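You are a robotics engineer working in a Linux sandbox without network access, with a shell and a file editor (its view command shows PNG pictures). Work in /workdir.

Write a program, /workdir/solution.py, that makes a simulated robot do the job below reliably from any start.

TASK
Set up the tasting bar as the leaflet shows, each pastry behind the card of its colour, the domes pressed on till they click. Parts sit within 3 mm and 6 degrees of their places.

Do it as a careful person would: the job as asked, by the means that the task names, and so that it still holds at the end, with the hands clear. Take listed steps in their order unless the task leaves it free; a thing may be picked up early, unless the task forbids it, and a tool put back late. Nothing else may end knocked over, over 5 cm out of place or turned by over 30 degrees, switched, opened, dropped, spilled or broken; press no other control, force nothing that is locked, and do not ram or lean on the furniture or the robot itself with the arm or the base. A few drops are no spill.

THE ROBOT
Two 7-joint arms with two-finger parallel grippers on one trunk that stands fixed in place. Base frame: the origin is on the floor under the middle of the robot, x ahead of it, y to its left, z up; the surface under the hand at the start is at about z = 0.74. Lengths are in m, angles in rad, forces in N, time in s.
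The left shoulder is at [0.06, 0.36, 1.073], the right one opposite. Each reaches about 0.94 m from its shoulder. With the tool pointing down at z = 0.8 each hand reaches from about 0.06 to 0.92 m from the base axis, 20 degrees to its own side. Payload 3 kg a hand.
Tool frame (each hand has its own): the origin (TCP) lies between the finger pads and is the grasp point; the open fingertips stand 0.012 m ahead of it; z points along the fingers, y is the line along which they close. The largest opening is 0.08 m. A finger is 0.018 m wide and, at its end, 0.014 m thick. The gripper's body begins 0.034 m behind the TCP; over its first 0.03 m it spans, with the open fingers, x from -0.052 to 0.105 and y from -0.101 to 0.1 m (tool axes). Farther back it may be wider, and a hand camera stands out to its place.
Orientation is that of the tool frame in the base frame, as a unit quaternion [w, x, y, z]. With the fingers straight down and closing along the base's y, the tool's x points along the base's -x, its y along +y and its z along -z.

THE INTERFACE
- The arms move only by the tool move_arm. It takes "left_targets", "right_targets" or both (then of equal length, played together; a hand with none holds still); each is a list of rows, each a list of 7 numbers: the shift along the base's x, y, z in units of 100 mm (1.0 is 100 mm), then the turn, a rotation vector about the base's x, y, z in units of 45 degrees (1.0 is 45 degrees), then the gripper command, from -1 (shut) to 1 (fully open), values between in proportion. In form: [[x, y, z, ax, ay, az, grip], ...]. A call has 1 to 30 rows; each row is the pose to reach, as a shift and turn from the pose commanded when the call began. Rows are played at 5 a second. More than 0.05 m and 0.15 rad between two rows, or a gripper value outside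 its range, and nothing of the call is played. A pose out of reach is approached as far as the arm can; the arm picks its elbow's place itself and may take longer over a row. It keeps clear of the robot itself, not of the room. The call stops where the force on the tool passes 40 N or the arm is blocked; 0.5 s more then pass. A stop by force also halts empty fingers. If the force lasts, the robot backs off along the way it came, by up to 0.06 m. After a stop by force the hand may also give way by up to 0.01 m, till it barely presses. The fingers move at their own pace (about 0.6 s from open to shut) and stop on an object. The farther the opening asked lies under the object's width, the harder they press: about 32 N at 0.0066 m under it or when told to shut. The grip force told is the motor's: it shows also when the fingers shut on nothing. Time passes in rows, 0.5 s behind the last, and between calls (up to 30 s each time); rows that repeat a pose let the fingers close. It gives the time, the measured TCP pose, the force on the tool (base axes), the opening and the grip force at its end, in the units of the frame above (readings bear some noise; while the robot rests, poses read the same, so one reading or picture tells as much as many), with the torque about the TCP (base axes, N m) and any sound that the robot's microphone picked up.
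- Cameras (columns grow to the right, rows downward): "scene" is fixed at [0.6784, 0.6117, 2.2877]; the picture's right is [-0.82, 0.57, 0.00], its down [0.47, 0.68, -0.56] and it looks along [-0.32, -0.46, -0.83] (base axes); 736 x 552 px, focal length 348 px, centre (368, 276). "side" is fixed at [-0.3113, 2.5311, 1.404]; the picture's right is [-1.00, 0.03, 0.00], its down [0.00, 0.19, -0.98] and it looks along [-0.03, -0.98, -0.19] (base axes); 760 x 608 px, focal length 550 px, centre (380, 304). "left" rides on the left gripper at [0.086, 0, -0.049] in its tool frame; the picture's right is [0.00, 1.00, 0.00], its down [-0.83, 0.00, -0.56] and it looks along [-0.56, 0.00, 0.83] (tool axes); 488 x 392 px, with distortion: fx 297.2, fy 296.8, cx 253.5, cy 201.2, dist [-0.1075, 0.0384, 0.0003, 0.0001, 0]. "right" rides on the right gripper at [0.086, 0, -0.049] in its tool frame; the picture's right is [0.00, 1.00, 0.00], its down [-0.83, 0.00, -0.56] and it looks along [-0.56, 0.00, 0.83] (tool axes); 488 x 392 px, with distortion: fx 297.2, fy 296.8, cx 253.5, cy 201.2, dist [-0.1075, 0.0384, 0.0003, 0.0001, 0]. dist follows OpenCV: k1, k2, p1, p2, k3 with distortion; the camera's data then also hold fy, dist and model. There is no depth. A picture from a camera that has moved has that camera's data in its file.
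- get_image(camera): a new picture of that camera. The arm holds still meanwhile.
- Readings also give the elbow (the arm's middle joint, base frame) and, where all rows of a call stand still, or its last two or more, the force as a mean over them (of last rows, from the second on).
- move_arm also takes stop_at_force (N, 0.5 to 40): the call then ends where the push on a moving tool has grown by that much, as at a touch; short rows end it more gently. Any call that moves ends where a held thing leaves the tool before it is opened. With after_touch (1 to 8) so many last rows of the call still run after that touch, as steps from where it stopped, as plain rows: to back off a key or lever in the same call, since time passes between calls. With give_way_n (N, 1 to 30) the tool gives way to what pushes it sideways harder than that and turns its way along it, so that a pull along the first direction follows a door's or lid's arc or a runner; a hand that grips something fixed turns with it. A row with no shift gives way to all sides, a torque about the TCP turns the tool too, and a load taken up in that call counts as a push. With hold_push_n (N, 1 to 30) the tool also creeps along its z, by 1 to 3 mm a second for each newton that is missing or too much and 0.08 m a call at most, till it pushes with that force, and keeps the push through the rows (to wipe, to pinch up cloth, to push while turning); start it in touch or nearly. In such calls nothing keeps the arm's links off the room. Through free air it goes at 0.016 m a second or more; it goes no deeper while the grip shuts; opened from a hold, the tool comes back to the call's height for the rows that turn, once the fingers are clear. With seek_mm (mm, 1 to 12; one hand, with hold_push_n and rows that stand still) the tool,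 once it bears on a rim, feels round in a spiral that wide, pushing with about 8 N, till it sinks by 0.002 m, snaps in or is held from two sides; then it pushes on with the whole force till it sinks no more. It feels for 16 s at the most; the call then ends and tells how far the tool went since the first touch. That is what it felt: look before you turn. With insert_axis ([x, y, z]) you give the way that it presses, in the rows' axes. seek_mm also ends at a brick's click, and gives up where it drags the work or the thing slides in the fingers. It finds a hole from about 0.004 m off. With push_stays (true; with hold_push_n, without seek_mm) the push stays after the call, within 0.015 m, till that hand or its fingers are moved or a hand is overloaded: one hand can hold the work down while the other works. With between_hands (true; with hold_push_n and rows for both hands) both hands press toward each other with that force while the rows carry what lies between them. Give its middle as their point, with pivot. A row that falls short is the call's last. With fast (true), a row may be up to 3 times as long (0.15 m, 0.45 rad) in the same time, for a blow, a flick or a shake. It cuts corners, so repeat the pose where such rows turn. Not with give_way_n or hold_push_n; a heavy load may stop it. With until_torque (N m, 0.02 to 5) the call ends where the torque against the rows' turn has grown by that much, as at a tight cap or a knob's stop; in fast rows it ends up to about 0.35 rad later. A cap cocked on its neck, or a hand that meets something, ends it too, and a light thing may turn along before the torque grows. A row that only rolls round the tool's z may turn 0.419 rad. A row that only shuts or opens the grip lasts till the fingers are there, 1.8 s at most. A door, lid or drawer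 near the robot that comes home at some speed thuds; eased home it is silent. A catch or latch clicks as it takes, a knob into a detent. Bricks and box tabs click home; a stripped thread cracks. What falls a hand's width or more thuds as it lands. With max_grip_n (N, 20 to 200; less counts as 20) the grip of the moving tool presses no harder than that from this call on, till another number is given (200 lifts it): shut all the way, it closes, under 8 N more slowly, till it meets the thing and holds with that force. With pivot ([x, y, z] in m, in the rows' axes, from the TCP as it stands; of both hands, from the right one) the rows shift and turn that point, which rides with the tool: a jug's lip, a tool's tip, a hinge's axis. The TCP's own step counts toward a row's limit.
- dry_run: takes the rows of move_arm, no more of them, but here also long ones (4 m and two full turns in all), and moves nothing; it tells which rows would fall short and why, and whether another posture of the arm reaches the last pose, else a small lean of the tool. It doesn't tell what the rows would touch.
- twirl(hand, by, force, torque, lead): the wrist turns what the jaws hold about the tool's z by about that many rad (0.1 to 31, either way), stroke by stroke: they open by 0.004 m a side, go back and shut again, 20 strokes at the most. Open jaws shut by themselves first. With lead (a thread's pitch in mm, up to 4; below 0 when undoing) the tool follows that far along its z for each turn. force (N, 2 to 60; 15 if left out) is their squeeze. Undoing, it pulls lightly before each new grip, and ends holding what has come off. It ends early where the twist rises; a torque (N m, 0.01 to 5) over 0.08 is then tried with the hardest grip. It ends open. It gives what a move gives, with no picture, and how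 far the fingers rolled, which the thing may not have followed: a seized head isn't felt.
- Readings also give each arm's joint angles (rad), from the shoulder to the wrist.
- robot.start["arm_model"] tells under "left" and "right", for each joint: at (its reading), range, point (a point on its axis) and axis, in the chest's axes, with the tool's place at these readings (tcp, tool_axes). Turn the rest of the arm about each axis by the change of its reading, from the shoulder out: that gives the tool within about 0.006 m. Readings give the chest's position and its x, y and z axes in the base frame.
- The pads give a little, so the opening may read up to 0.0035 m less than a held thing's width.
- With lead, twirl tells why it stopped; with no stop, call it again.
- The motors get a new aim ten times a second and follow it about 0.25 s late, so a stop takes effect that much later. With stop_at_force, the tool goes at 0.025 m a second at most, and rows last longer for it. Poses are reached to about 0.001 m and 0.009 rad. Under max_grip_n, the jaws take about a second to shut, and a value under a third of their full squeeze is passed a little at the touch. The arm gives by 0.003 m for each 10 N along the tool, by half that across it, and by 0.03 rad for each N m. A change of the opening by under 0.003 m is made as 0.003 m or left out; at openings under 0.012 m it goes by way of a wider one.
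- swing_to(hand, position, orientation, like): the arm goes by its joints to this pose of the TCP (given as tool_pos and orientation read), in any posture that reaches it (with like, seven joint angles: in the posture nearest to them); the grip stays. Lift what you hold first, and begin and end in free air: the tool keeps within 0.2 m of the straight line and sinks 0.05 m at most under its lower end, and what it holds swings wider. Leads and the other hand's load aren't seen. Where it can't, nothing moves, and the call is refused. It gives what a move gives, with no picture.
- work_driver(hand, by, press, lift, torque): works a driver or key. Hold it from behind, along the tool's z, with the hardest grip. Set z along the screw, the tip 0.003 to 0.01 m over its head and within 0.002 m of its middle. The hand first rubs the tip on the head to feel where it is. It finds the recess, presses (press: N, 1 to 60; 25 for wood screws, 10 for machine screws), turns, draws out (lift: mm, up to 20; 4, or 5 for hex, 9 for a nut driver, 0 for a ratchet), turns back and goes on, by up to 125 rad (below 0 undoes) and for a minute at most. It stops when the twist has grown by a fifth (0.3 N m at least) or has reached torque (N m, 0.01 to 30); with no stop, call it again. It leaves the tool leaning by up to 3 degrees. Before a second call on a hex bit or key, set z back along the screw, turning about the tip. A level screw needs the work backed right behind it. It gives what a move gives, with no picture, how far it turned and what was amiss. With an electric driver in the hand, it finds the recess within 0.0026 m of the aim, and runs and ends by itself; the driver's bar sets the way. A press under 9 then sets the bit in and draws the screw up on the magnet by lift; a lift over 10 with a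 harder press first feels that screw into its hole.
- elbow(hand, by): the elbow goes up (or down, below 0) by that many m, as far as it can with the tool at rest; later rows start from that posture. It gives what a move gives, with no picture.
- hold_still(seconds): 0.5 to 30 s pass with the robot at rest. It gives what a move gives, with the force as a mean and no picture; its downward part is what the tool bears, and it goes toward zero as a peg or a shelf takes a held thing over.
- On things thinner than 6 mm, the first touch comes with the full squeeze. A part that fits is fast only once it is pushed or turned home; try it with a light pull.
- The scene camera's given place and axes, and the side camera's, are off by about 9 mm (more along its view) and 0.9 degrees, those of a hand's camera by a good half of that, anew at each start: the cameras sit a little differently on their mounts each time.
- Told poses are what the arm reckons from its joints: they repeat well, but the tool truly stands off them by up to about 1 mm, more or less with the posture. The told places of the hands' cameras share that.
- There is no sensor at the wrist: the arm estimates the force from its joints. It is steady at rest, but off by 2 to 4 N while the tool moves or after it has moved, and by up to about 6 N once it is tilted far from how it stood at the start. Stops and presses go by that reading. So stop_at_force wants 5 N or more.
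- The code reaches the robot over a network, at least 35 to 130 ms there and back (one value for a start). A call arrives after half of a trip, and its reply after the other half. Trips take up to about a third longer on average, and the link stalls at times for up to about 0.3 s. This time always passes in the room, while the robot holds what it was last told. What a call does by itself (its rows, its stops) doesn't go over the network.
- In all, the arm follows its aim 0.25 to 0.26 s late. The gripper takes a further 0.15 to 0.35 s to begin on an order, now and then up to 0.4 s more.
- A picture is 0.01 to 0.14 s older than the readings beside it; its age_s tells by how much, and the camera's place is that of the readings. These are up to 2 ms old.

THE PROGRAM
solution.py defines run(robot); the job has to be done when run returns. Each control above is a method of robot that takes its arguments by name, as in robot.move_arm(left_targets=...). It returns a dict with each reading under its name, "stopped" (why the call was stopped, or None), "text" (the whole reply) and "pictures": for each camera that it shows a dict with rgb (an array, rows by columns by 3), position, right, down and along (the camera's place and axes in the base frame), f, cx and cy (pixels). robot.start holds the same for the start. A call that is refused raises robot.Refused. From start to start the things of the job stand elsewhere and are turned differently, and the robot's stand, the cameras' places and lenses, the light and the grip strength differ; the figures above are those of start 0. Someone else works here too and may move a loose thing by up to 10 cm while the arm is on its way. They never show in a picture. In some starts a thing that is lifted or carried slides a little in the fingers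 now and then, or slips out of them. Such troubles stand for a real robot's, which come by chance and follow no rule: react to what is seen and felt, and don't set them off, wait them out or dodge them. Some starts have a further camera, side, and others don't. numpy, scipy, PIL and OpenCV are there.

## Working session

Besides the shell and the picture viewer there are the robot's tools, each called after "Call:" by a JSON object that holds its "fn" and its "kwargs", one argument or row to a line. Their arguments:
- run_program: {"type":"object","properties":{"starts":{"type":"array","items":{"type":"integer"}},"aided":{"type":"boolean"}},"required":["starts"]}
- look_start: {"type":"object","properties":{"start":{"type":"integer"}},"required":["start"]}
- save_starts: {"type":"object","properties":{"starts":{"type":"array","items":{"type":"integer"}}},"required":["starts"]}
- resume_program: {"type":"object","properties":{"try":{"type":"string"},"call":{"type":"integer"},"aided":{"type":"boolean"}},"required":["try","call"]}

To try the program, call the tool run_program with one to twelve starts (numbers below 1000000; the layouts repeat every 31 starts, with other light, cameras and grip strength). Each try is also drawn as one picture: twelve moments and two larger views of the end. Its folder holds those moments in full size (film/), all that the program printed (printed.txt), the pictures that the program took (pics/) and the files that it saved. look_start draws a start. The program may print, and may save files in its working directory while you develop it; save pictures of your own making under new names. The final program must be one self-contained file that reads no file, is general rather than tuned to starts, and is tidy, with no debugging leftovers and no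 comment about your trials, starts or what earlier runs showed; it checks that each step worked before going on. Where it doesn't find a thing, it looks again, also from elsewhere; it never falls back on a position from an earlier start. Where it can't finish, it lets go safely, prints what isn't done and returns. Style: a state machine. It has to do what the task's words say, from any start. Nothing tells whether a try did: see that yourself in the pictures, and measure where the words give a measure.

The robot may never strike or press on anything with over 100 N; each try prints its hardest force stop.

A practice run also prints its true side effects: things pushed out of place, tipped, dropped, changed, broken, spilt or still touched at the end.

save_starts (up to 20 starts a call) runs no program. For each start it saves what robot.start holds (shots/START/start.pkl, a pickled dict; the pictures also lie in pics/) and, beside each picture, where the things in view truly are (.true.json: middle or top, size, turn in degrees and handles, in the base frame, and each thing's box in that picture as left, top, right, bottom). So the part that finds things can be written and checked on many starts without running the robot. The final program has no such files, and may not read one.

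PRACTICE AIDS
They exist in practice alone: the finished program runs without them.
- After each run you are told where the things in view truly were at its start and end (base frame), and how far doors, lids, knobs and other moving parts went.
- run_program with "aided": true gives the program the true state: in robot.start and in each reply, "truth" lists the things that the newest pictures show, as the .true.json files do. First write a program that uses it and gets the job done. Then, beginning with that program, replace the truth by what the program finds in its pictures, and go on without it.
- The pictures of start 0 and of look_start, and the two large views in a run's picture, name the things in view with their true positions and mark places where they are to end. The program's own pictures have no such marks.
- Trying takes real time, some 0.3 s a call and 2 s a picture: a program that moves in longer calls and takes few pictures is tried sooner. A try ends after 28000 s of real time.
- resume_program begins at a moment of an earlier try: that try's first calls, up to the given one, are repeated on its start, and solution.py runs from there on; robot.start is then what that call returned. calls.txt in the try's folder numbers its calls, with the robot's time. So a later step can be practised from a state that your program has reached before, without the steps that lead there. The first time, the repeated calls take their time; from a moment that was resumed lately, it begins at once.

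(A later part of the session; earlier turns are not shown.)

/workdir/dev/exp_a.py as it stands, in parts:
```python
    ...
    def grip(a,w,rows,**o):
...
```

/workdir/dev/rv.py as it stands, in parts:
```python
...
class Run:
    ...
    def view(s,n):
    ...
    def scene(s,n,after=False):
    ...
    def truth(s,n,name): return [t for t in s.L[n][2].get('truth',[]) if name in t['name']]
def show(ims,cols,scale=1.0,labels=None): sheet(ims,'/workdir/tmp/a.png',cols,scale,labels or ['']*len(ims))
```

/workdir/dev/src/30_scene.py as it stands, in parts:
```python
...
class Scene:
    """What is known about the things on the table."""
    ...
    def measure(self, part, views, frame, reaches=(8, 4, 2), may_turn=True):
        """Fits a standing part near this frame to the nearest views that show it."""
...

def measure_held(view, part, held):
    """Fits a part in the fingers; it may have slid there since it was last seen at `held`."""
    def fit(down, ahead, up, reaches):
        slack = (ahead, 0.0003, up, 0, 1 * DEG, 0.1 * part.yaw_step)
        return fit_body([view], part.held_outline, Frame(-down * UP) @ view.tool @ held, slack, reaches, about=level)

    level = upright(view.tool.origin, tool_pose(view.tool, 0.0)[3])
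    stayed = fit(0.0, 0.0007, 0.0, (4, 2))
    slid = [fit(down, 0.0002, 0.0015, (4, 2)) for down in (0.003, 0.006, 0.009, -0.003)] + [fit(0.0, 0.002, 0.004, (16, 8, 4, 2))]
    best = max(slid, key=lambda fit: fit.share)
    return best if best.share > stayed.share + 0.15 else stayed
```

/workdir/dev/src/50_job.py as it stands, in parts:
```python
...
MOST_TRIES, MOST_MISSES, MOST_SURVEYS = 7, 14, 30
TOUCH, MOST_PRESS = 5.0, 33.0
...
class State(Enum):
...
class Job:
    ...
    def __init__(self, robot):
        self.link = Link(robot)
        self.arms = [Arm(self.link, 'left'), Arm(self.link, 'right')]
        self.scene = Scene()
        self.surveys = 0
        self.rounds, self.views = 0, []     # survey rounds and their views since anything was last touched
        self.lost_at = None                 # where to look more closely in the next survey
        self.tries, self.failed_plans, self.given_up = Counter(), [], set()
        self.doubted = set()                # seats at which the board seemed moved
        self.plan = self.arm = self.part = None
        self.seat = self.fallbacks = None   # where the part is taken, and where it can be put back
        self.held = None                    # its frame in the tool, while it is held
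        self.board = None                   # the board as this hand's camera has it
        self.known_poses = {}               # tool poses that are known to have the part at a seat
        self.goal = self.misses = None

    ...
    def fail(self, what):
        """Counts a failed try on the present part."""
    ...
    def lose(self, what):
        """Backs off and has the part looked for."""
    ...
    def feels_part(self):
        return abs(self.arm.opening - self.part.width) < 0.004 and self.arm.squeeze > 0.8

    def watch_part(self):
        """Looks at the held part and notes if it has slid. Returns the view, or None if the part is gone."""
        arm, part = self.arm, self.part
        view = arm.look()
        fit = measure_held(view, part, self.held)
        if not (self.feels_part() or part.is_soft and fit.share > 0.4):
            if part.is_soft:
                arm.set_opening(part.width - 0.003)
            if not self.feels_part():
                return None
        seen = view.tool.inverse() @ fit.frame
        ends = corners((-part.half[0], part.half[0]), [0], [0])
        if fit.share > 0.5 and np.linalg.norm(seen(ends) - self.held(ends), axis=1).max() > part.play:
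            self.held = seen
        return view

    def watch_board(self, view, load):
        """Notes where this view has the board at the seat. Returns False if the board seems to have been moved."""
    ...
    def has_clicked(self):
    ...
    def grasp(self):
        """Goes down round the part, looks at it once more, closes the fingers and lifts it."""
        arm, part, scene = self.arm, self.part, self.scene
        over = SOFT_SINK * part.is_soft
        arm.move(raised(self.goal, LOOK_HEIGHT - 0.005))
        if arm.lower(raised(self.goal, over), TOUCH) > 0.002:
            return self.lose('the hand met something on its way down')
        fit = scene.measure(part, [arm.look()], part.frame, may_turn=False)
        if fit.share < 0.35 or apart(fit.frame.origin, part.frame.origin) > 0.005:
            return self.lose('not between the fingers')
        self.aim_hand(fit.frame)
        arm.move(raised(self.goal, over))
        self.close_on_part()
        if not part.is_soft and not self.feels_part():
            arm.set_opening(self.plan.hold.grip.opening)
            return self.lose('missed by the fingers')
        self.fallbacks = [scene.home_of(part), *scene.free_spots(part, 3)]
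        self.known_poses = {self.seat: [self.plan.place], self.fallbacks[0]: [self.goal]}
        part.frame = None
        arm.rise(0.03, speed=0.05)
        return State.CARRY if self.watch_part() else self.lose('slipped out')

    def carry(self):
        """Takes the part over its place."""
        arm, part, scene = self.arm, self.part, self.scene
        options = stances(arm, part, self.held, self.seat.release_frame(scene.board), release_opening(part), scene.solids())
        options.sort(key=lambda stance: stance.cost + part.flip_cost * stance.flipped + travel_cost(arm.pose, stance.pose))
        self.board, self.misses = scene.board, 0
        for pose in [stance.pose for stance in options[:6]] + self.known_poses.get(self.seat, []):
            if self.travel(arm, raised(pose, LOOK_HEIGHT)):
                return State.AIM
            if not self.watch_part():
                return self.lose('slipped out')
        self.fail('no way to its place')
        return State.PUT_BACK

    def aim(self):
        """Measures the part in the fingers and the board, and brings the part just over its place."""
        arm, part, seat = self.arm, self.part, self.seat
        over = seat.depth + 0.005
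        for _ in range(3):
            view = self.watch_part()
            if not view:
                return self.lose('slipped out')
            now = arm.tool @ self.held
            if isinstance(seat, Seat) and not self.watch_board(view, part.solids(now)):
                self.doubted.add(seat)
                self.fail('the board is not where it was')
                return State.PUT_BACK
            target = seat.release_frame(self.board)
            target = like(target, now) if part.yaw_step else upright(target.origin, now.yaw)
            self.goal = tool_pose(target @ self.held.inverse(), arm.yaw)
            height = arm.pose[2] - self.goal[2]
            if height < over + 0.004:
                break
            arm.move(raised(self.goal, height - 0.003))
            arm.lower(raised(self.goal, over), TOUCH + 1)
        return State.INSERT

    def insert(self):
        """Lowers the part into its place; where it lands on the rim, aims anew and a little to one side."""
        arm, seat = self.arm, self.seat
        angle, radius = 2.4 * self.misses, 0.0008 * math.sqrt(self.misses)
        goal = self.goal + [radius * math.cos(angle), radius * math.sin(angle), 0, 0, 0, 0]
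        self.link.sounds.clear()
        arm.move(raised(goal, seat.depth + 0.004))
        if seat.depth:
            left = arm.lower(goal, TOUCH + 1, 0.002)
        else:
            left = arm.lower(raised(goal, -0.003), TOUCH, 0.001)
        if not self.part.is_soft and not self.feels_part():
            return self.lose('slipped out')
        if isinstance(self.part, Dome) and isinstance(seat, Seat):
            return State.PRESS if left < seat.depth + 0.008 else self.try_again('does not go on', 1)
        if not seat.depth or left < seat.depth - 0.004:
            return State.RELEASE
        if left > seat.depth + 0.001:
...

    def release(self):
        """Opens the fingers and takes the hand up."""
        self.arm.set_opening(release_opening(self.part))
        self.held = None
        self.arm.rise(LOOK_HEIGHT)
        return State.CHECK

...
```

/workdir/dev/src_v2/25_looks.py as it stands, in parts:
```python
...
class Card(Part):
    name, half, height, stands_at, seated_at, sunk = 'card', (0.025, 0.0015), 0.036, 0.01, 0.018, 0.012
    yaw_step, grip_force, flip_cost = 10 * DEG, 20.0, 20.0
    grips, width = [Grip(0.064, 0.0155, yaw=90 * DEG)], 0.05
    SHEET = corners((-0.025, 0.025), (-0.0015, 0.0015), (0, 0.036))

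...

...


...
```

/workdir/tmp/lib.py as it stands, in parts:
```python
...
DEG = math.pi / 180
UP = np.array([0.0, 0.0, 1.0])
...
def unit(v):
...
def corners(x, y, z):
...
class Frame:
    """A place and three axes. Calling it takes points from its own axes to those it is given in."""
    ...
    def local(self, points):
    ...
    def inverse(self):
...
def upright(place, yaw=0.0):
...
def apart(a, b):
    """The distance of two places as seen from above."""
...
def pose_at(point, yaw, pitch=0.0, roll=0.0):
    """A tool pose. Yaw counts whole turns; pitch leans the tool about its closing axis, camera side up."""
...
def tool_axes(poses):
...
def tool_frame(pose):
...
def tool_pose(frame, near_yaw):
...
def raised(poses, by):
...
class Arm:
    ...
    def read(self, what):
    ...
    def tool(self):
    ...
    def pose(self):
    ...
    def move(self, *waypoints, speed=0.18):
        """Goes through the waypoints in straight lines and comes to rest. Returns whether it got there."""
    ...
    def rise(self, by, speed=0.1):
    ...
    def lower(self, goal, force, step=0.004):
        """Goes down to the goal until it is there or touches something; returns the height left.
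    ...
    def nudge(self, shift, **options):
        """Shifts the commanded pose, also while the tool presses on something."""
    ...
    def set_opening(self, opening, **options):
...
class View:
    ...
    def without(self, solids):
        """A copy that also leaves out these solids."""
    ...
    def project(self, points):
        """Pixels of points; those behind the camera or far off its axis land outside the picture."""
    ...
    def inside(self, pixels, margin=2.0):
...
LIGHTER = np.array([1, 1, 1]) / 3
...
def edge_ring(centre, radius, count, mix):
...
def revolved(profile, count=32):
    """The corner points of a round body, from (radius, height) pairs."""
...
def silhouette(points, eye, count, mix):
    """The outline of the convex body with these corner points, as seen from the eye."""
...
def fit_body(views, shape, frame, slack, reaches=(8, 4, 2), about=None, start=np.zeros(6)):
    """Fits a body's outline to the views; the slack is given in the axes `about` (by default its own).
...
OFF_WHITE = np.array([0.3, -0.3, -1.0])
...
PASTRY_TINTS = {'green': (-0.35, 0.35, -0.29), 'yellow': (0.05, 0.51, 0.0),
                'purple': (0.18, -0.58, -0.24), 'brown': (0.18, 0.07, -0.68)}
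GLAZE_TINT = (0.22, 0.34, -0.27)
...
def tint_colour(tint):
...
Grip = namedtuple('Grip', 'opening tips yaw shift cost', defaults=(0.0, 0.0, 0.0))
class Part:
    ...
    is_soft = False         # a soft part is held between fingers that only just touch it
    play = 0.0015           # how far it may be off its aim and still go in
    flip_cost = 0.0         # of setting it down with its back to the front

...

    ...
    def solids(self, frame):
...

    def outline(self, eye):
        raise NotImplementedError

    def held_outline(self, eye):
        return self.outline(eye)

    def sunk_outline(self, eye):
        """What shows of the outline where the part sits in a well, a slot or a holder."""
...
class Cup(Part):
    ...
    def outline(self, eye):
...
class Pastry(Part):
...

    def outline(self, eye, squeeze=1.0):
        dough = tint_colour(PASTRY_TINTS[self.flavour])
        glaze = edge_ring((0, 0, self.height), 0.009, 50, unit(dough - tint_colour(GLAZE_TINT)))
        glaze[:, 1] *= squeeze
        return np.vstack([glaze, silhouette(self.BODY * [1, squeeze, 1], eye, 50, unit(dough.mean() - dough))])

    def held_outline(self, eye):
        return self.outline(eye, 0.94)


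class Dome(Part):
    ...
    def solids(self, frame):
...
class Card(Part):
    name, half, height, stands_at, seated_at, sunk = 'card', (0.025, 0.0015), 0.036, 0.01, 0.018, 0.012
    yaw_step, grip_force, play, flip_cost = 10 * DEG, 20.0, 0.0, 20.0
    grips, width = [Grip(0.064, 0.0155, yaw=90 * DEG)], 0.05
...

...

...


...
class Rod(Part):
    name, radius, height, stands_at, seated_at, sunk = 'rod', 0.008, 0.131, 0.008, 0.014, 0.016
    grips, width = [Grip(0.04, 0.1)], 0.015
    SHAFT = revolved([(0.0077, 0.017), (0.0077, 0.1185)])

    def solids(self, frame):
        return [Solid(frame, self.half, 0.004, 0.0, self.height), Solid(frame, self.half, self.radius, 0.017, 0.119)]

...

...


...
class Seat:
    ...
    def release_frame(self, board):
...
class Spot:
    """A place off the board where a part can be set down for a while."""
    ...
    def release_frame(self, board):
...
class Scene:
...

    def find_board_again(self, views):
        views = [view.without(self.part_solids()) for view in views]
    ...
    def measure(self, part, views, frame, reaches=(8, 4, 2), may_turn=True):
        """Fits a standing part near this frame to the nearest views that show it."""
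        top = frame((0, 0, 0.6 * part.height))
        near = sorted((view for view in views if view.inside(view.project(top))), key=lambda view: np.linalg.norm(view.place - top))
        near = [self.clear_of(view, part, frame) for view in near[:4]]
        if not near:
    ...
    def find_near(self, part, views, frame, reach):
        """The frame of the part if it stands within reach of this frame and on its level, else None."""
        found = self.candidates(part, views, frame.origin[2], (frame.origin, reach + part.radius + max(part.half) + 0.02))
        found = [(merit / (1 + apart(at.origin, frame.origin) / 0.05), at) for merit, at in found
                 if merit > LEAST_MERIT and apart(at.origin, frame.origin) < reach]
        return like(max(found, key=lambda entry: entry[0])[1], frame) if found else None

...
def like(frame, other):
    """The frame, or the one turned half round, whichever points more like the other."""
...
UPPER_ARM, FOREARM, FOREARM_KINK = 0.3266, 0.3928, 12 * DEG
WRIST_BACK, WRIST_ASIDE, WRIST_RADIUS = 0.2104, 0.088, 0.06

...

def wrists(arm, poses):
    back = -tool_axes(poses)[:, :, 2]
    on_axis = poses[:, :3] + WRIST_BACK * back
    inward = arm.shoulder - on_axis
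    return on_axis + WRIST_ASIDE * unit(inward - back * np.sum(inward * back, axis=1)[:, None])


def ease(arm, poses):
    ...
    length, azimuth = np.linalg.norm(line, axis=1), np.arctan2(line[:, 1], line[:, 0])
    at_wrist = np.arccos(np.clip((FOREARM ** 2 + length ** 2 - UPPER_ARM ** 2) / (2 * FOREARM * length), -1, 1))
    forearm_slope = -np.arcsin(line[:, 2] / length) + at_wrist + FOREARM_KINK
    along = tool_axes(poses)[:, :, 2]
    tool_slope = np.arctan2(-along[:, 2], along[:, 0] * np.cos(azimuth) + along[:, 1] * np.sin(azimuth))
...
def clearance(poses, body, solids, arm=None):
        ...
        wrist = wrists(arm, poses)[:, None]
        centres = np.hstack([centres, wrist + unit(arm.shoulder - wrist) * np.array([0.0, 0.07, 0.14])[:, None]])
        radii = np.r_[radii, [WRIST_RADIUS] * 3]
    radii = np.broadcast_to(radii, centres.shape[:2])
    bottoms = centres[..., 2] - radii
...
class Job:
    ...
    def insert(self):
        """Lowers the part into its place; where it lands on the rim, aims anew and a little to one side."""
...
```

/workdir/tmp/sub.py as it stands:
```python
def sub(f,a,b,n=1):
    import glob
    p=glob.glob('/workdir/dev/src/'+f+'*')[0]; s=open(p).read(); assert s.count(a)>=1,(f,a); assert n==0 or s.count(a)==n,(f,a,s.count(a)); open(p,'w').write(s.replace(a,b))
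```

```bash
cd /workdir && awk '{r=sqrt($10*$10+$11*$11); printf "%.1f %s (%s %s) cup(%s %s) left %s\n",r,$2,$10,$11,$4,$5,$13}' runs/024_start4/out.txt | sort -n | paste - - 
```

```text
0.2 -1 (0.1 -0.2) cup(0.6 -0.4) left 1.3	0.2 -9 (0.2 0.1) cup(0.7 0.4) left 3.1
0.3 -7 (-0.3 0.1) cup(-0.1 -0.1) left 4.8	0.4 -14 (0.2 0.4) cup(1.2 0.4) left 0.7
0.4 0 (0.2 -0.4) cup(0.2 -0.0) left 0.8	0.5 -8 (0.1 -0.5) cup(-0.0 0.1) left 0.2
0.6 -10 (0.6 -0.1) cup(1.0 -0.2) left 0.8	0.6 -11 (-0.3 -0.5) cup(0.6 0.5) left 0.5
0.6 -7 (0.2 0.6) cup(0.1 0.6) left 1.0	0.6 -9 (-0.5 0.3) cup(0.4 -0.7) left 0.9
0.7 -6 (0.1 0.7) cup(0.5 -0.4) left 4.4	0.7 10 (-0.3 -0.6) cup(0.1 -0.1) left 0.5
0.8 -12 (-0.7 -0.3) cup(-0.0 0.3) left 0.7	0.9 -4 (0.4 0.8) cup(0.7 -0.8) left 0.8
0.9 -5 (0.9 -0.2) cup(0.9 0.5) left 1.0	0.9 10 (0.8 0.5) cup(0.6 0.3) left 0.7
0.9 12 (-0.3 0.9) cup(0.2 -0.9) left 0.7	0.9 4 (-0.9 -0.1) cup(0.4 0.1) left 1.0
1.0 -13 (0.9 -0.4) cup(0.2 -0.6) left 0.5	1.1 1 (-1.1 -0.3) cup(-0.0 -0.2) left 5.0
1.1 14 (-1.1 0.2) cup(-0.3 0.5) left 4.8	1.2 4 (0.7 1.0) cup(0.1 0.3) left 3.5
1.2 5 (-0.5 -1.1) cup(1.0 -0.3) left 0.3	1.3 -2 (1.2 0.5) cup(0.8 -0.9) left 3.5
1.3 -9 (1.1 -0.6) cup(0.6 -0.5) left 0.9	1.3 11 (-1.3 -0.3) cup(0.8 0.1) left 0.5
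1.4 1 (-0.8 -1.2) cup(0.7 0.6) left 4.1	1.4 10 (1.4 0.3) cup(-0.2 -0.6) left 0.8
1.4 5 (-0.5 1.3) cup(0.0 -0.6) left 0.5	1.5 0 (1.3 0.8) cup(0.1 0.2) left 3.6
1.6 -10 (1.6 -0.3) cup(0.4 -1.0) left 3.6	1.6 -13 (-0.4 1.5) cup(0.9 -0.9) left 0.7
1.7 -15 (1.3 -1.1) cup(-0.1 -0.6) left 4.2	1.7 13 (1.5 0.7) cup(0.7 0.2) left 3.1
1.7 8 (-1.5 -0.9) cup(-0.6 -0.7) left 4.5	1.8 4 (1.2 -1.3) cup(0.8 -0.9) left 4.1
1.8 5 (-1.4 1.1) cup(0.7 -0.4) left 0.3	1.9 4 (1.1 -1.5) cup(0.9 -0.7) left 3.9
2.0 -7 (-0.9 1.8) cup(0.5 -0.7) left 0.6	2.2 -7 (2.1 0.7) cup(-0.7 -0.3) left 3.3
2.2 3 (2.0 0.9) cup(-0.5 -0.7) left 3.1	2.8 -7 (2.1 -1.9) cup(1.0 -0.2) left 3.9
2.8 10 (-0.7 -2.7) cup(0.1 0.7) left 4.3	3.3 -2 (3.1 -1.0) cup(0.7 0.4) left 3.9
```

```bash
cd /workdir && python3 - <<'EOF'
import sys; sys.path.insert(0,'/workdir/tmp')
from sub import sub
s=open('/workdir/dev/src/30_scene.py').read(); i=s.index('def measure_held')
s=s[:i]+'''def measure_held(view, part, held):
    """Fits a part in the fingers; it may have slid up or down since it was last seen at `held`."""
    def fit(down):
        slack = (0.0003 if down else 0.0007, 0.0003, 0.0015 if down else 0.0, 0, 1 * DEG, 0.1 * part.yaw_step)
        return fit_body([view], part.held_outline, Frame(-down * UP) @ before, slack, (4, 2), about=level)

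    before, level = view.tool @ held, upright(view.tool.origin, tool_pose(view.tool, 0.0)[3])
    stayed = fit(0.0)
    slid = max((fit(0.003 * steps) for steps in (-2, -1, 1, 2, 3, 4, 5, 6, 7, 8)), key=lambda fit: fit.share)
    if slid.share > max(0.6, stayed.share + 0.2) and slid.count > 20:
        return slid._replace(frame=Frame((slid.frame.origin - before.origin) * UP) @ before)
    return stayed if part.yaw_step and stayed.share > 0.75 else stayed._replace(frame=before)
'''
open('/workdir/dev/src/30_scene.py','w').write(s)
sub('25','''    def outline(self, eye):
        return silhouette(self.SHAFT, eye, 120, LIGHTER)
''','''    def outline(self, eye):
        return silhouette(self.SHAFT, eye, 120, LIGHTER)

    def held_outline(self, eye):
        shaft, pin = silhouette(self.SHAFT, eye, 240, LIGHTER), silhouette(self.PINS[0], eye, 50, LIGHTER)
        return np.vstack([shaft[(shaft[:, 2] < 0.03) & (np.abs(shaft[:, 5]) < 0.4)], pin[pin[:, 2] < 0.01]])
''')
sub('25','''    SHAFT = revolved([(0.0077, 0.017), (0.0077, 0.1185)])
''','''    SHAFT = revolved([(0.0077, 0.017), (0.0077, 0.1185)])
    PINS = revolved([(0.003, 0), (0.004, 0.001), (0.004, 0.017)]), revolved([(0.004, 0.1185), (0.004, 0.13), (0.003, 0.131)])
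''')
EOF
cat > dev/t_held.py <<'EOF'
"t_held.py kinds RUN.. : in-hand fits from the hold as it was at the closing"
import sys; sys.path.insert(0,'/workdir/dev')
from rv import *
P=Scene().parts
for run in sys.argv[2:]:
    R=Run(run)
    for i,x in enumerate(R.S):
        p=P[x['part'] or 0]
        if x['state']!='grasp' or x['next']!='CARRY' or p.name[:2] not in sys.argv[1]: continue
        ns=[n for n in R.file if x['n0']<n<=x['n1']]; v=R.view(ns[0]); f=R.scene(ns[0]).measure(p,[v],Frame(*R.S[i-1]['parts'][x['part']][0]),may_turn=False).frame
        h=R.L[ns[0]][1]['camera']; rd=R.rd[ns[1]-2]; pose=tool_pose(Frame(rd[h+'_tool_pos'],Rotation.from_quat(np.roll(rd[h+'_orientation'],-1)).as_matrix()),x['goal'][3])
        held=tool_frame(pose_at(pose,x['goal'][3],pose[4])).inverse()@f; held.origin[1]=0; o=[]; odd=False
        j=i+1
        while j<len(R.S) and R.S[j]['state'] in('carry','aim'): j+=1
        for n in [n for n in R.file if ns[1]<=n<=R.S[j-1]['n1']][:3]:
            v=R.view(n); fit=measure_held(v,p,held); lv=upright(v.tool.origin,tool_pose(v.tool,0)[3]); d=(lv.local(fit.frame.origin)-lv.local((v.tool@held).origin))*1e3
            o.append('%d(%.1f,%.1f %.2f)'%(n,d[0],d[2],fit.share)); odd|=abs(d[2])>1 or fit.share<.55; held=v.tool.inverse()@fit.frame
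        if odd or len(sys.argv[1])<6: print(run[9:],str(p)[:9],'p%.0f'%(pose[4]/DEG),*o)
EOF
python3 dev/t_held.py cu,pa,do,to,si 023_start{1,4,5,6,19,23,25,28} | cut -c1-100;  python3 dev/t_held.py ca,ro 023_start{1,4,5,6,19,23,25,28} | cut -c1-100 | sed 's/ [0-9]*(/ (/g'
```

```text
1 cup p0 83(0.0,0.0 0.61) 86(0.0,-5.7 0.67) 89(0.0,0.0 0.86)
1 dome p-0 295(0.0,0.0 0.92) 298(0.0,0.0 0.50) 301(0.0,0.0 0.83)
1 dome p0 358(0.0,0.0 1.00) 361(0.0,0.0 0.00) 364(0.0,0.0 0.92)
1 dome p-0 393(0.0,0.0 1.00) 396(0.0,0.0 0.00) 399(0.0,0.0 1.00)
1 sign p-0 603(-0.3,-0.1 0.98) 606(0.0,0.0 0.03)
4 dome p-0 312(0.0,0.0 1.00) 315(0.0,0.0 0.54) 318(0.0,0.0 0.92)
4 dome p0 342(0.0,0.0 0.08) 345(0.0,0.0 0.54) 348(0.0,0.0 0.92)
4 dome p0 373(0.0,0.0 0.85) 376(0.0,0.0 0.54) 379(0.0,0.0 0.85)
4 dome p-0 405(0.0,0.0 0.77) 408(0.0,0.0 0.33) 411(0.0,0.0 0.77)
5 cup p0 83(0.0,0.0 0.55) 86(0.0,0.0 0.82) 89(0.0,0.0 0.87)
5 green pas p-20 196(0.0,0.0 0.36) 199(0.0,0.0 0.41) 202(0.0,0.0 0.42)
5 dome p0 360(0.0,0.0 0.62) 363(0.0,0.0 0.00) 366(0.0,0.0 0.46)
6 cup p0 61(0.0,0.0 0.61) 64(0.0,0.0 0.12)
6 cup p-0 153(0.0,0.0 0.62) 156(0.0,0.0 0.07)
6 cup p-0 246(0.0,0.0 0.61) 249(0.0,0.0 0.89) 253(0.0,-10.2 0.68)
6 cup p0 318(0.0,-5.2 0.81) 321(0.0,0.0 0.96) 324(0.0,0.0 0.99)
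6 dome p-0 438(0.0,0.0 0.15) 441(0.0,0.0 0.00) 444(0.0,0.0 1.00)
6 dome p0 528(0.0,0.0 0.17) 531(0.0,0.0 0.92) 534(0.0,0.0 1.00)
19 cup p0 60(0.0,0.0 0.92) 63(0.0,0.0 0.12)
19 dome p0 425(0.0,0.0 0.08) 428(0.0,0.0 0.50) 431(0.0,0.0 0.62)
19 dome p-0 456(0.0,0.0 0.00) 459(0.0,0.0 0.21) 462(0.0,0.0 1.00)
19 dome p35 519(0.0,0.0 1.00) 523(0.0,0.0 0.00) 526(0.0,0.0 0.00)
23 dome p0 335(0.0,0.0 0.92) 338(0.0,0.0 0.38) 341(0.0,0.0 0.00)
23 dome p0 372(0.0,0.0 0.92) 375(0.0,0.0 0.00) 378(0.0,0.0 0.00)
25 cup p35 182(0.0,0.0 0.51) 185(0.0,0.0 0.57) 188(0.0,0.0 0.67)
25 yellow pa p0 257(0.0,-2.5 0.81) 260(0.0,0.0 0.81) 263(0.0,0.0 0.74)
25 dome p-0 397(0.0,0.0 0.92) 400(0.0,0.0 0.00) 403(0.0,0.0 1.00)
25 dome p-0 425(0.0,0.0 0.38) 428(0.0,0.0 0.69) 431(0.0,0.0 1.00)
25 dome p-0 454(0.0,0.0 0.31) 457(0.0,0.0 0.31) 460(0.0,0.0 0.85)
25 dome p-10 482(0.0,0.0 0.33) 485(0.0,0.0 0.00) 488(0.0,0.0 0.00)
28 dome p-0 424(0.0,0.0 0.54) 427(0.0,0.0 0.77) 430(0.0,0.0 0.92)
28 dome p-0 451(0.0,0.0 1.00) 454(0.0,0.0 0.83) 457(0.0,0.0 0.15)
1 rod p-0 (0.0,0.0 0.79) (0.0,0.0 0.87) (0.0,0.0 0.82)
1 rod p0 (0.0,0.0 0.73) (0.0,0.0 0.84) (0.0,0.0 0.85)
1 purple ca p-10 (2.1,0.0 0.85) (0.0,0.0 0.72) (0.0,-0.0 0.88)
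1 brown car p-10 (0.0,0.0 0.74) (1.8,0.0 0.84) (0.0,0.0 0.63)
1 green car p-10 (0.4,0.0 0.83) (-0.2,-0.0 0.82) (-0.0,-0.0 0.85)
1 yellow ca p-10 (1.4,0.1 0.89) (0.0,0.0 0.68) (0.6,0.0 0.81)
1 rod p0 (0.0,0.0 0.90) (0.0,0.0 0.84) (0.0,0.0 0.69)
1 rod p-0 (0.0,0.0 0.92) (0.0,0.0 0.82) (0.0,5.3 0.73)
4 green car p-10 (1.5,-0.0 0.89) (0.1,-0.0 0.88) (-0.2,-0.0 0.89)
4 yellow ca p-10 (0.0,1.8 0.74) (0.0,0.0 0.65) (0.8,0.0 0.97)
4 brown car p-0 (0.0,0.0 0.75) (0.0,0.0 0.75) (1.8,0.0 0.85)
4 rod p-0 (0.0,0.0 0.77) (0.0,0.0 0.84) (0.0,0.0 0.90)
4 purple ca p-0 (1.2,0.0 0.90) (-0.0,0.0 0.91) (-0.0,-0.0 0.90)
4 rod p-0 (0.0,0.0 0.72) (0.0,0.0 0.89) (0.0,0.0 0.69)
4 rod p-0 (0.0,0.0 0.85) (0.0,0.0 0.84) (0.0,0.0 0.74)
5 rod p-0 (0.0,0.0 0.72) (0.0,0.0 0.85) (0.0,0.0 0.89)
5 brown car p-10 (-0.0,0.0 0.90) (0.0,-0.0 0.90) (0.0,0.0 0.62)
5 yellow ca p-10 (0.0,0.0 0.75) (1.9,0.0 0.78) (-0.2,-0.0 0.96)
5 purple ca p0 (0.6,0.0 0.90) (0.1,0.0 0.91) (0.1,0.0 0.91)
5 green car p-10 (1.9,-0.0 0.87) (-0.0,-0.0 0.80) (0.2,0.0 0.81)
5 rod p0 (0.0,0.0 0.79) (0.0,0.0 0.75) (0.0,0.0 0.70)
5 rod p0 (0.0,0.0 0.84) (0.0,0.0 0.79) (0.0,0.0 0.76)
6 green car p-10 (1.6,0.0 0.86) (-0.0,-0.0 0.85) (0.2,-0.0 0.85)
6 yellow ca p-10 (0.0,1.9 1.00) (0.6,-0.0 0.86) (0.3,-0.0 0.81)
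6 brown car p-10 (0.0,0.0 0.60) (1.5,0.0 0.85) (0.0,0.0 0.69)
6 rod p-0 (0.0,0.0 0.79) (0.0,0.0 0.85) (0.0,0.0 0.89)
6 purple ca p0 (1.9,0.0 0.84) (0.2,0.0 0.84) (0.1,0.0 0.84)
6 rod p0 (0.0,0.0 0.87) (0.0,0.0 0.67) (0.0,0.0 0.70)
6 rod p0 (0.0,0.0 0.83) (0.0,0.0 0.84) (0.0,0.0 0.71)
19 yellow ca p20 (1.6,0.0 0.91) (0.2,0.0 0.88) (-0.6,-0.0 0.78)
19 brown car p20 (1.4,0.0 0.92) (0.0,0.0 0.47) (0.0,0.0 0.70)
19 green car p-10 (0.6,0.0 0.88) (0.0,0.0 0.86) (-0.0,-0.0 0.88)
19 green car p-10 (0.8,0.0 0.89) (0.0,0.0 0.90) (-0.0,-0.0 0.86)
19 rod p-0 (0.0,0.0 0.75) (0.0,0.0 0.88) (0.0,0.0 0.92)
19 purple ca p-20 (0.0,0.0 0.60) (0.0,0.0 0.41) (0.0,0.0 0.57)
19 rod p-0 (0.0,0.0 0.75) (0.0,0.0 0.73) (0.0,0.0 0.69)
19 rod p0 (0.0,0.0 0.88) (0.0,0.0 0.00)
23 rod p0 (0.0,0.0 0.68) (0.0,0.0 0.89) (0.0,0.0 0.87)
23 rod p-10 (0.0,0.0 0.80) (0.0,0.0 0.90) (0.0,0.0 0.95)
23 brown car p-10 (0.9,0.0 0.87) (-0.1,-0.0 0.78) (-0.1,0.0 0.83)
23 purple ca p-10 (0.3,0.0 0.89) (-0.0,-0.0 0.76) (-0.0,-0.0 0.83)
23 yellow ca p-10 (0.0,0.0 0.60) (2.8,-0.0 0.94) (0.1,-0.0 0.87)
23 green car p-10 (0.8,0.0 0.78) (0.1,-0.0 0.89) (0.2,0.0 0.83)
23 rod p-0 (0.0,0.0 0.92) (0.0,0.0 0.73) (0.0,0.0 0.73)
23 rod p0 (0.0,0.0 0.89) (0.0,0.0 0.84) (0.0,0.0 0.71)
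25 rod p-10 (0.0,0.0 0.90) (0.0,0.0 0.88) (0.0,0.0 0.93)
25 rod p0 (0.0,0.0 0.77) (0.0,0.0 0.89) (0.0,0.0 0.90)
25 green car p-10 (0.5,-0.0 0.82) (-0.0,-0.0 0.83) (0.1,-0.0 0.84)
25 brown car p-10 (-0.9,-0.0 0.76) (-0.1,-0.0 0.89) (0.0,0.0 0.70)
25 yellow ca p-10 (2.1,0.0 0.93) (0.0,0.0 0.51) (0.5,-0.0 0.82)
25 purple ca p0 (0.1,0.0 0.90) (0.0,-0.0 0.90) (-0.0,0.0 0.87)
25 yellow ca p10 (0.0,0.0 0.34) (0.0,0.0 0.36) (0.0,0.0 0.37)
25 rod p-0 (0.0,0.0 0.87) (0.0,0.0 0.92) (0.0,0.0 0.57)
25 rod p-10 (0.0,0.0 0.93) (0.0,0.0 0.95) (0.0,0.0 0.69)
28 rod p0 (0.0,0.0 0.67) (0.0,0.0 0.81) (0.0,0.0 0.82)
28 purple ca p-10 (0.0,-11.4 0.81) (0.2,0.0 0.76) (0.0,-0.0 0.83)
28 brown car p-10 (0.0,0.0 0.46) (0.0,0.0 0.53) (0.0,0.0 0.59)
28 yellow ca p-10 (1.2,0.0 0.83) (0.4,0.0 0.93) (0.3,-0.0 0.94)
28 green car p-10 (0.1,0.0 0.82) (0.0,-0.0 0.88) (0.3,0.0 0.89)
```

```bash
cd /workdir && python3 - <<'EOF'
import sys; sys.path.insert(0,'/workdir/tmp')
from sub import sub
sub('30','''        slack = (0.0003 if down else 0.0007, 0.0003, 0.0015 if down else 0.0, 0, 1 * DEG, 0.1 * part.yaw_step)
        return fit_body([view], part.held_outline, Frame(-down * UP) @ before, slack, (4, 2), about=level)
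''','''        slack = (0.0003 if down else 0.0007, 0.0003, 0.0015 if down else 0.0, 0, DEG + 0.2 * part.yaw_step, 0.1 * part.yaw_step)
        return fit_body([view], part.held_outline, Frame(-down * UP) @ before, slack, (4, 2) if down else (7, 4, 2), about=level)
''')
sub('30','''        top = frame((0, 0, 0.6 * part.height))
        near = sorted((view for view in views if view.inside(view.project(top))), key=lambda view: np.linalg.norm(view.place - top))
''','''        line = frame(corners(np.array([0, -0.7, 0.7]) * part.half[0], [0], [0.6 * part.height]))
        near = sorted((view for view in views if view.inside(view.project(line)).any()),
                      key=lambda view: np.linalg.norm(view.place - line[0]))
''')
sub('30','''        """The frame of the part if it stands within reach of this frame and on its level, else None."""
''','''        """The frame of the part if it stands within reach of this frame and on its level, else None."""
        fit = self.measure(part, views, frame)
        if fit.share > 0.75 and fit.count > 25 and apart(fit.frame.origin, frame.origin) < 0.005:
            return fit.frame
''')
sub('30','''    def find_board_again(''','''    def centre_on_cup(self, view, board, seat):
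        """The board shifted so that this seat lies in the middle of its cup, which has some play in its well."""
        nominal = upright(board((*seat.frame.origin[:2], Cup.seated_at)))
        fit = fit_body([view], Cup.rim_outline, nominal, (0.001, 0.001, 0, 0, 0, 0), (6, 3, 2))
        shift = fit.frame.origin - nominal.origin
        return Frame(shift) @ board if fit.share > 0.45 and fit.count > 25 and np.linalg.norm(shift) < 0.0025 else board

    def find_board_again(''')
sub('25','''    def outline(self, eye):
        if unit(eye)[2] > 0.93:
            return np.vstack([edge_ring((0, 0, 0.0197), 0.026, 48, OFF_WHITE), edge_ring((0, 0, 0.0197), 0.0233, 48, -OFF_WHITE)])
        return silhouette(self.BODY, eye, 80, OFF_WHITE)
''','''    def outline(self, eye):
        return self.rim_outline(eye) if unit(eye)[2] > 0.93 else silhouette(self.BODY, eye, 80, OFF_WHITE)

    @staticmethod
    def rim_outline(eye):
        return np.vstack([edge_ring((0, 0, 0.0197), 0.026, 48, OFF_WHITE), edge_ring((0, 0, 0.0197), 0.0233, 48, -OFF_WHITE)])
''')
sub('25','''    play = 0.0015           # how far it may be off its aim and still go in
''','')
sub('25','yaw_step, grip_force, play, flip_cost = 10 * DEG, 20.0, 0.0, 20.0','yaw_step, grip_force, flip_cost = 10 * DEG, 20.0, 20.0')
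sub('25','[Grip(0.04, 0.1)], 0.015','[Grip(0.04, 0.093)], 0.015')
sub('25','''    def outline(self, eye, squeeze=1.0):
        dough = tint_colour(PASTRY_TINTS[self.flavour])
        glaze = edge_ring((0, 0, self.height), 0.009, 50, unit(dough - tint_colour(GLAZE_TINT)))
        glaze[:, 1] *= squeeze
        return np.vstack([glaze, silhouette(self.BODY * [1, squeeze, 1], eye, 50, unit(dough.mean() - dough))])

    def held_outline(self, eye):
        return self.outline(eye, 0.94)
''','''    def outline(self, eye, stretch=(1.0, 1.0, 1.0)):
        dough = tint_colour(PASTRY_TINTS[self.flavour])
        glaze = edge_ring((0, 0, self.height), 0.009, 50, unit(dough - tint_colour(GLAZE_TINT)))
        glaze[:, :3] *= stretch
        return np.vstack([glaze, silhouette(self.BODY * stretch, eye, 50, unit(dough.mean() - dough))])

    def held_outline(self, eye):
        return self.outline(eye, (1.0, 0.94, 1.03))
''')
sub('35','''def wrists(arm, poses):
    back = -tool_axes(poses)[:, :, 2]
    on_axis = poses[:, :3] + WRIST_BACK * back
    inward = arm.shoulder - on_axis
    return on_axis + WRIST_ASIDE * unit(inward - back * np.sum(inward * back, axis=1)[:, None])
''','''def forearm_angle(length):
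    """Between the forearm and the line from the wrist to the shoulder, which is this long."""
    return np.arccos(np.clip((FOREARM ** 2 + length ** 2 - UPPER_ARM ** 2) / (2 * FOREARM * length), -1, 1)) + FOREARM_KINK


def wrists(arm, poses):
    """Where the wrist is at each pose if the elbow is up."""
    back = -tool_axes(poses)[:, :, 2]
    wrist = on_axis = poses[:, :3] + WRIST_BACK * back
    for _ in range(2):
        line = unit(arm.shoulder - wrist)
        angle = forearm_angle(np.linalg.norm(arm.shoulder - wrist, axis=1))[:, None]
        forearm = line * np.cos(angle) + unit(UP - line * line[:, 2:]) * np.sin(angle)
        wrist = on_axis + WRIST_ASIDE * unit(forearm - back * np.sum(forearm * back, axis=1)[:, None])
    return wrist
''')
sub('35','''    at_wrist = np.arccos(np.clip((FOREARM ** 2 + length ** 2 - UPPER_ARM ** 2) / (2 * FOREARM * length), -1, 1))
    forearm_slope = -np.arcsin(line[:, 2] / length) + at_wrist + FOREARM_KINK
''','''    forearm_slope = forearm_angle(length) - np.arcsin(line[:, 2] / length)
''')
sub('35','''        centres = np.hstack([centres, wrist + unit(arm.shoulder - wrist) * np.array([0.0, 0.07, 0.14])[:, None]])
        radii = np.r_[radii, [WRIST_RADIUS] * 3]
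''','''        inward = unit(arm.shoulder - wrist)
        sway = np.cross(UP, inward) * np.array([-WRIST_SWAY, WRIST_SWAY])[:, None]
        centres = np.hstack([centres, wrist + sway, wrist + inward * np.array([0.07, 0.14])[:, None]])
        radii = np.r_[radii, [WRIST_RADIUS] * 4]
''')
sub('35','WRIST_BACK, WRIST_ASIDE, WRIST_RADIUS = 0.2104, 0.088, 0.06','WRIST_BACK, WRIST_ASIDE, WRIST_RADIUS, WRIST_SWAY = 0.2104, 0.088, 0.056, 0.028')
# job
sub('50','''        return abs(self.arm.opening - self.part.width) < 0.004 and self.arm.squeeze > 0.8''','''        return 0.003 < self.arm.opening < self.part.width + 0.004 and self.arm.squeeze > 0.8''')
sub('50','''        if not part.is_soft and not self.feels_part():
            arm.set_opening(self.plan.hold.grip.opening)''','''        if not part.is_soft and abs(arm.opening - part.width) > 0.004:
            arm.set_opening(self.plan.hold.grip.opening)''')
sub('50','''        seen = view.tool.inverse() @ fit.frame
        ends = corners((-part.half[0], part.half[0]), [0], [0])
        if fit.share > 0.5 and np.linalg.norm(seen(ends) - self.held(ends), axis=1).max() > part.play:
            self.held = seen
''','''        self.held = view.tool.inverse() @ fit.frame
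''')
s=open('/workdir/dev/src/50_job.py').read(); i=s.index('    def aim(self)'); j=s.index('    def release(self)')
s=s[:i]+'''    def aim(self):
        """Measures the part in the fingers and the board, and brings the part close over its place."""
        arm, part, seat = self.arm, self.part, self.seat
        for is_close in (False, True)[self.misses > 0:]:
            view = self.watch_part()
            if not view:
                return self.lose('slipped out')
            now = arm.tool @ self.held
            if isinstance(seat, Seat) and not self.watch_board(view, part.solids(now)):
                self.doubted.add(seat)
                self.fail('the board is not where it was')
                return State.PUT_BACK
            board = self.board
            if isinstance(seat, Seat) and isinstance(part, (Pastry, Dome)):
                board = self.scene.centre_on_cup(view.without(part.solids(now) * part.is_soft), board, seat)
            target = seat.release_frame(board)
            target = like(target, now) if part.yaw_step else upright(target.origin, now.yaw)
            self.goal = tool_pose(target @ self.held.inverse(), arm.yaw)
            if not is_close:
                arm.move(raised(self.goal, arm.pose[2] - self.goal[2] - 0.003))
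                arm.lower(raised(self.goal, seat.depth + 0.012), TOUCH + 1)
        return State.INSERT

    def insert(self):
        """Lowers the part into its place; after each landing on the rim, at the next point of a small spiral."""
        arm, part, seat = self.arm, self.part, self.seat
        angle, radius = 2.4 * self.spiral, 0.0006 * math.sqrt(self.spiral)
        goal = self.goal + [radius * math.cos(angle), radius * math.sin(angle), 0, 0, 0, 0]
        self.link.sounds.clear()
        arm.lower(raised(goal, seat.depth + 0.004), TOUCH + 1)
        left = arm.lower(goal, TOUCH + 1, 0.002) if seat.depth else arm.lower(raised(goal, -0.006), TOUCH, 0.001)
        if not part.is_soft and not self.feels_part():
            return self.lose('slipped out')
        is_dome = isinstance(part, Dome) and isinstance(seat, Seat)
        if not seat.depth or left < 0.45 * seat.depth or is_dome and self.has_clicked():
            return State.PRESS if is_dome else State.RELEASE
        self.misses, self.spiral = self.misses + 1, self.spiral + 1
        if left > seat.depth + 0.002:       # it touched early, so it has slid down in the fingers
            self.held = arm.tool.inverse() @ Frame((seat.depth - left) * UP) @ arm.tool @ self.held
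            self.spiral = 0
        arm.rise(seat.depth + 0.006)
        if self.misses < MOST_MISSES:
            return State.AIM
        self.fail('does not go in')
        arm.rise(0.03)
        return State.PUT_BACK

    def press(self):
        """Presses the dome down until it clicks. If the hand leans or it won't click, leaves it for a new grip."""
        arm = self.arm
        for _ in range(24 if abs(self.goal[4]) < 24 * DEG else 0):
            if self.has_clicked() or arm.push > MOST_PRESS:
                break
            arm.nudge(-0.0015 * UP)
        arm.nudge(0.0003 * max(0.0, arm.push - 2) * UP)
        if not self.has_clicked():
            self.fail('has not clicked')
            self.seat = Spot(self.seat.release_frame(self.board))
        return State.RELEASE

'''+s[j:]
open('/workdir/dev/src/50_job.py','w').write(s)
sub('50','self.board, self.misses = scene.board, 0','self.board, self.misses, self.spiral = scene.board, 0, 0')
sub('50','self.goal = self.misses = None','self.goal = self.misses = self.spiral = None')
EOF
python3 dev/t_held.py ca 023_start{1,4,5,6,19,23,25,28} | cut -c1-100 | sed 's/ [0-9]*(/ (/g' | paste - - ; cat dev/t_plan.py | head -50; python3 tmp/wr.py 023_start{1,19,25,28} | tail -4
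```

```text
1 purple ca p-10 (2.2,0.0 0.88) (0.0,0.0 0.72) (-0.1,-0.1 0.88)	1 brown car p-10 (0.0,0.0 0.73) (1.8,0.0 0.85) (0.0,-0.3 0.79)
1 green car p-10 (0.3,0.0 0.83) (-0.2,0.0 0.82) (0.0,0.0 0.85)	1 yellow ca p-10 (1.7,0.1 0.90) (-0.1,0.0 0.86) (0.2,-0.0 0.86)
4 green car p-10 (1.5,-0.0 0.89) (0.1,-0.0 0.88) (-0.2,-0.0 0.89)	4 yellow ca p-10 (0.0,0.0 0.71) (0.0,0.0 0.73) (3.2,0.0 0.88)
4 brown car p-0 (0.0,0.0 0.75) (0.0,0.0 0.75) (1.8,0.0 0.85)	4 purple ca p-0 (1.2,0.0 0.90) (-0.0,-0.0 0.91) (-0.1,-0.0 0.89)
5 brown car p-10 (-0.1,0.0 0.90) (0.0,-0.0 0.90) (0.0,0.0 0.60)	5 yellow ca p-10 (2.0,0.0 0.76) (-0.1,0.0 0.79) (-0.2,-0.0 0.96)
5 purple ca p0 (0.6,0.0 0.90) (0.1,0.0 0.91) (0.1,0.0 0.91)	5 green car p-10 (1.9,-0.0 0.86) (-0.1,-0.0 0.79) (0.3,0.0 0.80)
6 green car p-10 (1.5,0.0 0.86) (0.0,-0.0 0.85) (0.2,-0.0 0.85)	6 yellow ca p-10 (3.7,0.0 0.87) (0.0,0.0 0.75) (0.3,0.0 0.77)
6 brown car p-10 (1.6,0.1 0.78) (-0.2,0.0 0.86) (-1.9,0.1 0.83)	6 purple ca p0 (1.9,0.2 0.94) (0.1,0.0 0.84) (0.1,0.0 0.77)
19 yellow ca p20 (1.7,0.0 0.91) (0.2,0.0 0.88) (-0.6,-0.0 0.80)	19 brown car p20 (1.4,0.0 0.92) (-2.9,0.0 0.83) (0.0,0.0 0.72)
19 green car p-10 (0.6,0.0 0.88) (0.0,0.0 0.86) (-0.0,-0.0 0.88)	19 green car p-10 (0.9,0.0 0.89) (-0.0,0.0 0.90) (-0.1,0.0 0.86)
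19 purple ca p-20 (0.0,0.0 0.55) (0.0,0.0 0.39) (0.0,0.0 0.48)	23 brown car p-10 (0.9,0.0 0.89) (-0.2,-0.0 0.78) (-0.0,0.0 0.83)
23 purple ca p-10 (0.3,0.0 0.89) (-0.1,-0.0 0.76) (0.0,-0.0 0.83)	23 yellow ca p-10 (2.9,0.1 0.93) (-0.0,-0.1 0.90) (0.0,-0.0 0.87)
23 green car p-10 (0.8,0.0 0.79) (0.0,-0.0 0.89) (0.3,0.0 0.82)	25 green car p-10 (0.4,-0.0 0.82) (-0.1,-0.0 0.83) (0.2,-0.0 0.85)
25 brown car p-10 (-1.0,0.0 0.76) (-0.0,-0.0 0.89) (0.0,0.0 0.70)	25 yellow ca p-10 (2.2,0.1 0.95) (-0.3,0.1 0.82) (0.4,0.0 0.82)
25 purple ca p0 (0.2,0.0 0.90) (-0.0,-0.0 0.90) (-0.1,0.0 0.87)	25 yellow ca p10 (0.0,0.0 0.51) (0.0,0.0 0.51) (0.0,0.0 0.50)
28 purple ca p-10 (0.0,-11.4 0.81) (0.3,0.1 0.76) (0.0,-0.0 0.83)	28 brown car p-10 (0.0,0.0 0.57) (0.0,0.0 0.57) (0.0,0.0 0.64)
28 yellow ca p-10 (1.6,0.1 0.94) (-0.1,0.0 0.93) (0.3,-0.0 0.96)	28 green car p-10 (0.1,0.0 0.82) (0.0,-0.0 0.88) (0.3,0.0 0.89)
import sys,time; sys.path.insert(0,'/workdir/dev')
from runs import *
G=lib(); globals().update(G)
scenes=pickle.load(open('/workdir/tmp/scenes.pkl','rb'))
TN={'cup':'cup','pastry':'bak','card':'flav','toothpick pot':'pot','rod':'rod','sign':'tasting sign','dome':'dome'}
class FakeArm(Arm):
    pose=None
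def load(s):
    sc=Scene()
    if s in scenes:
        d=scenes[s]; sc.board=upright(*d['board']); sc.leaflet=upright(*d['leaflet'])
        for p,f in zip(sc.parts,d['parts']): p.frame=upright(*f)
    else:
        T=truth(s); B=[t for t in T if 'board' in t['name']][0]; sc.board=upright((*B['centre'][:2],.74),B['yaw']*DEG)
        for p in sc.parts:
            t=[t for t in T if TN[p.name] in t['name'] and (p.flavour or '') in t['name']]
            if t: T.remove(t[0]); p.frame=like(upright((*t[0]['centre'][:2],.74+p.stands_at),t[0]['yaw']*DEG),FACING_ROBOT)
        c=np.array([p.frame.origin for p in sc.parts if isinstance(p,Card) and p.frame]); sc.leaflet=upright((c[:,0].max()+.05,c[:,1].mean(),.74),-90*DEG)
    sc.trodden=[p.frame.origin for p in sc.parts if p.frame]
    sc.note_holders(); return sc
if __name__=='__main__':
  for s in map(int,sys.argv[1:]) if sys.argv[1:] else range(31):
    sc=load(s); t0=time.time()
    class R: start=pickle.load(open(f'/workdir/shots/{s}/start.pkl','rb'))
    link=Link(R); arms=[FakeArm(link,'left'),FakeArm(link,'right')]
    for a in arms: a.pose=a.park
    o=[]; seats=sc.seats; relays=0
    for kind,group in itertools.groupby(seats,key=lambda s:s.kind):
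        group=list(group); line=kind.name[:2]+':'
        while group:
            loose=[p for p in sc.parts if p.frame and not p.seat]
            jobs=[(p,se) for se in group for p in loose if se.takes(p)]
            if not jobs: break
            pl=best_plan(sc,arms,jobs,[])
            if not pl and relays<5: pl=clearing_plan(sc,arms,jobs,[p for p in loose if not isinstance(p,Card)],[]); relays+=1
            if not pl: line+=' FAIL(%s)'%(','.join({str(j[0])[:3] for j in jobs})); break
            line+=' %s%s'%(pl.arm.name[0],'%d'%round(pl.pick[4]/DEG) if abs(pl.pick[4])>.01 else '')+('[%.0f]'%pl.cost if pl.cost>12 else '')
            if isinstance(pl.seat,Spot): pl.part.frame=pl.seat.frame; line+='<%s %.2f %.2f>'%(pl.part.name[:3],*pl.seat.frame.origin[:2])
            else: sc.put(pl.part,pl.seat); group.remove(pl.seat)
            for a in arms: a.pose=raised(pl.place,.06) if a is pl.arm else a.park
        if '<' in line or 'FAIL' in line or '[' in line: o.append(line)
    print(s,'|'.join(o),'%.0fs'%(time.time()-t0),flush=True)
-30 -15 152 old [0.023 0.048 0.067] new [0.008 0.041 0.063] dz old [0.001 0.023] new [0.   0.02] twist 1.506
-15 15 1185 old [0.01  0.022 0.044] new [0.01  0.021 0.044] dz old [-0.001  0.008] new [-0.001  0.008] twist 1.203
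15 30 81 old [0.012 0.029 0.035] new [0.016 0.03  0.036] dz old [-0.003  0.005] new [-0.004  0.005] twist 0.567
30 50 106 old [0.025 0.03  0.042] new [0.026 0.03  0.041] dz old [-0.003  0.004] new [-0.004  0.003] twist 0.763
```

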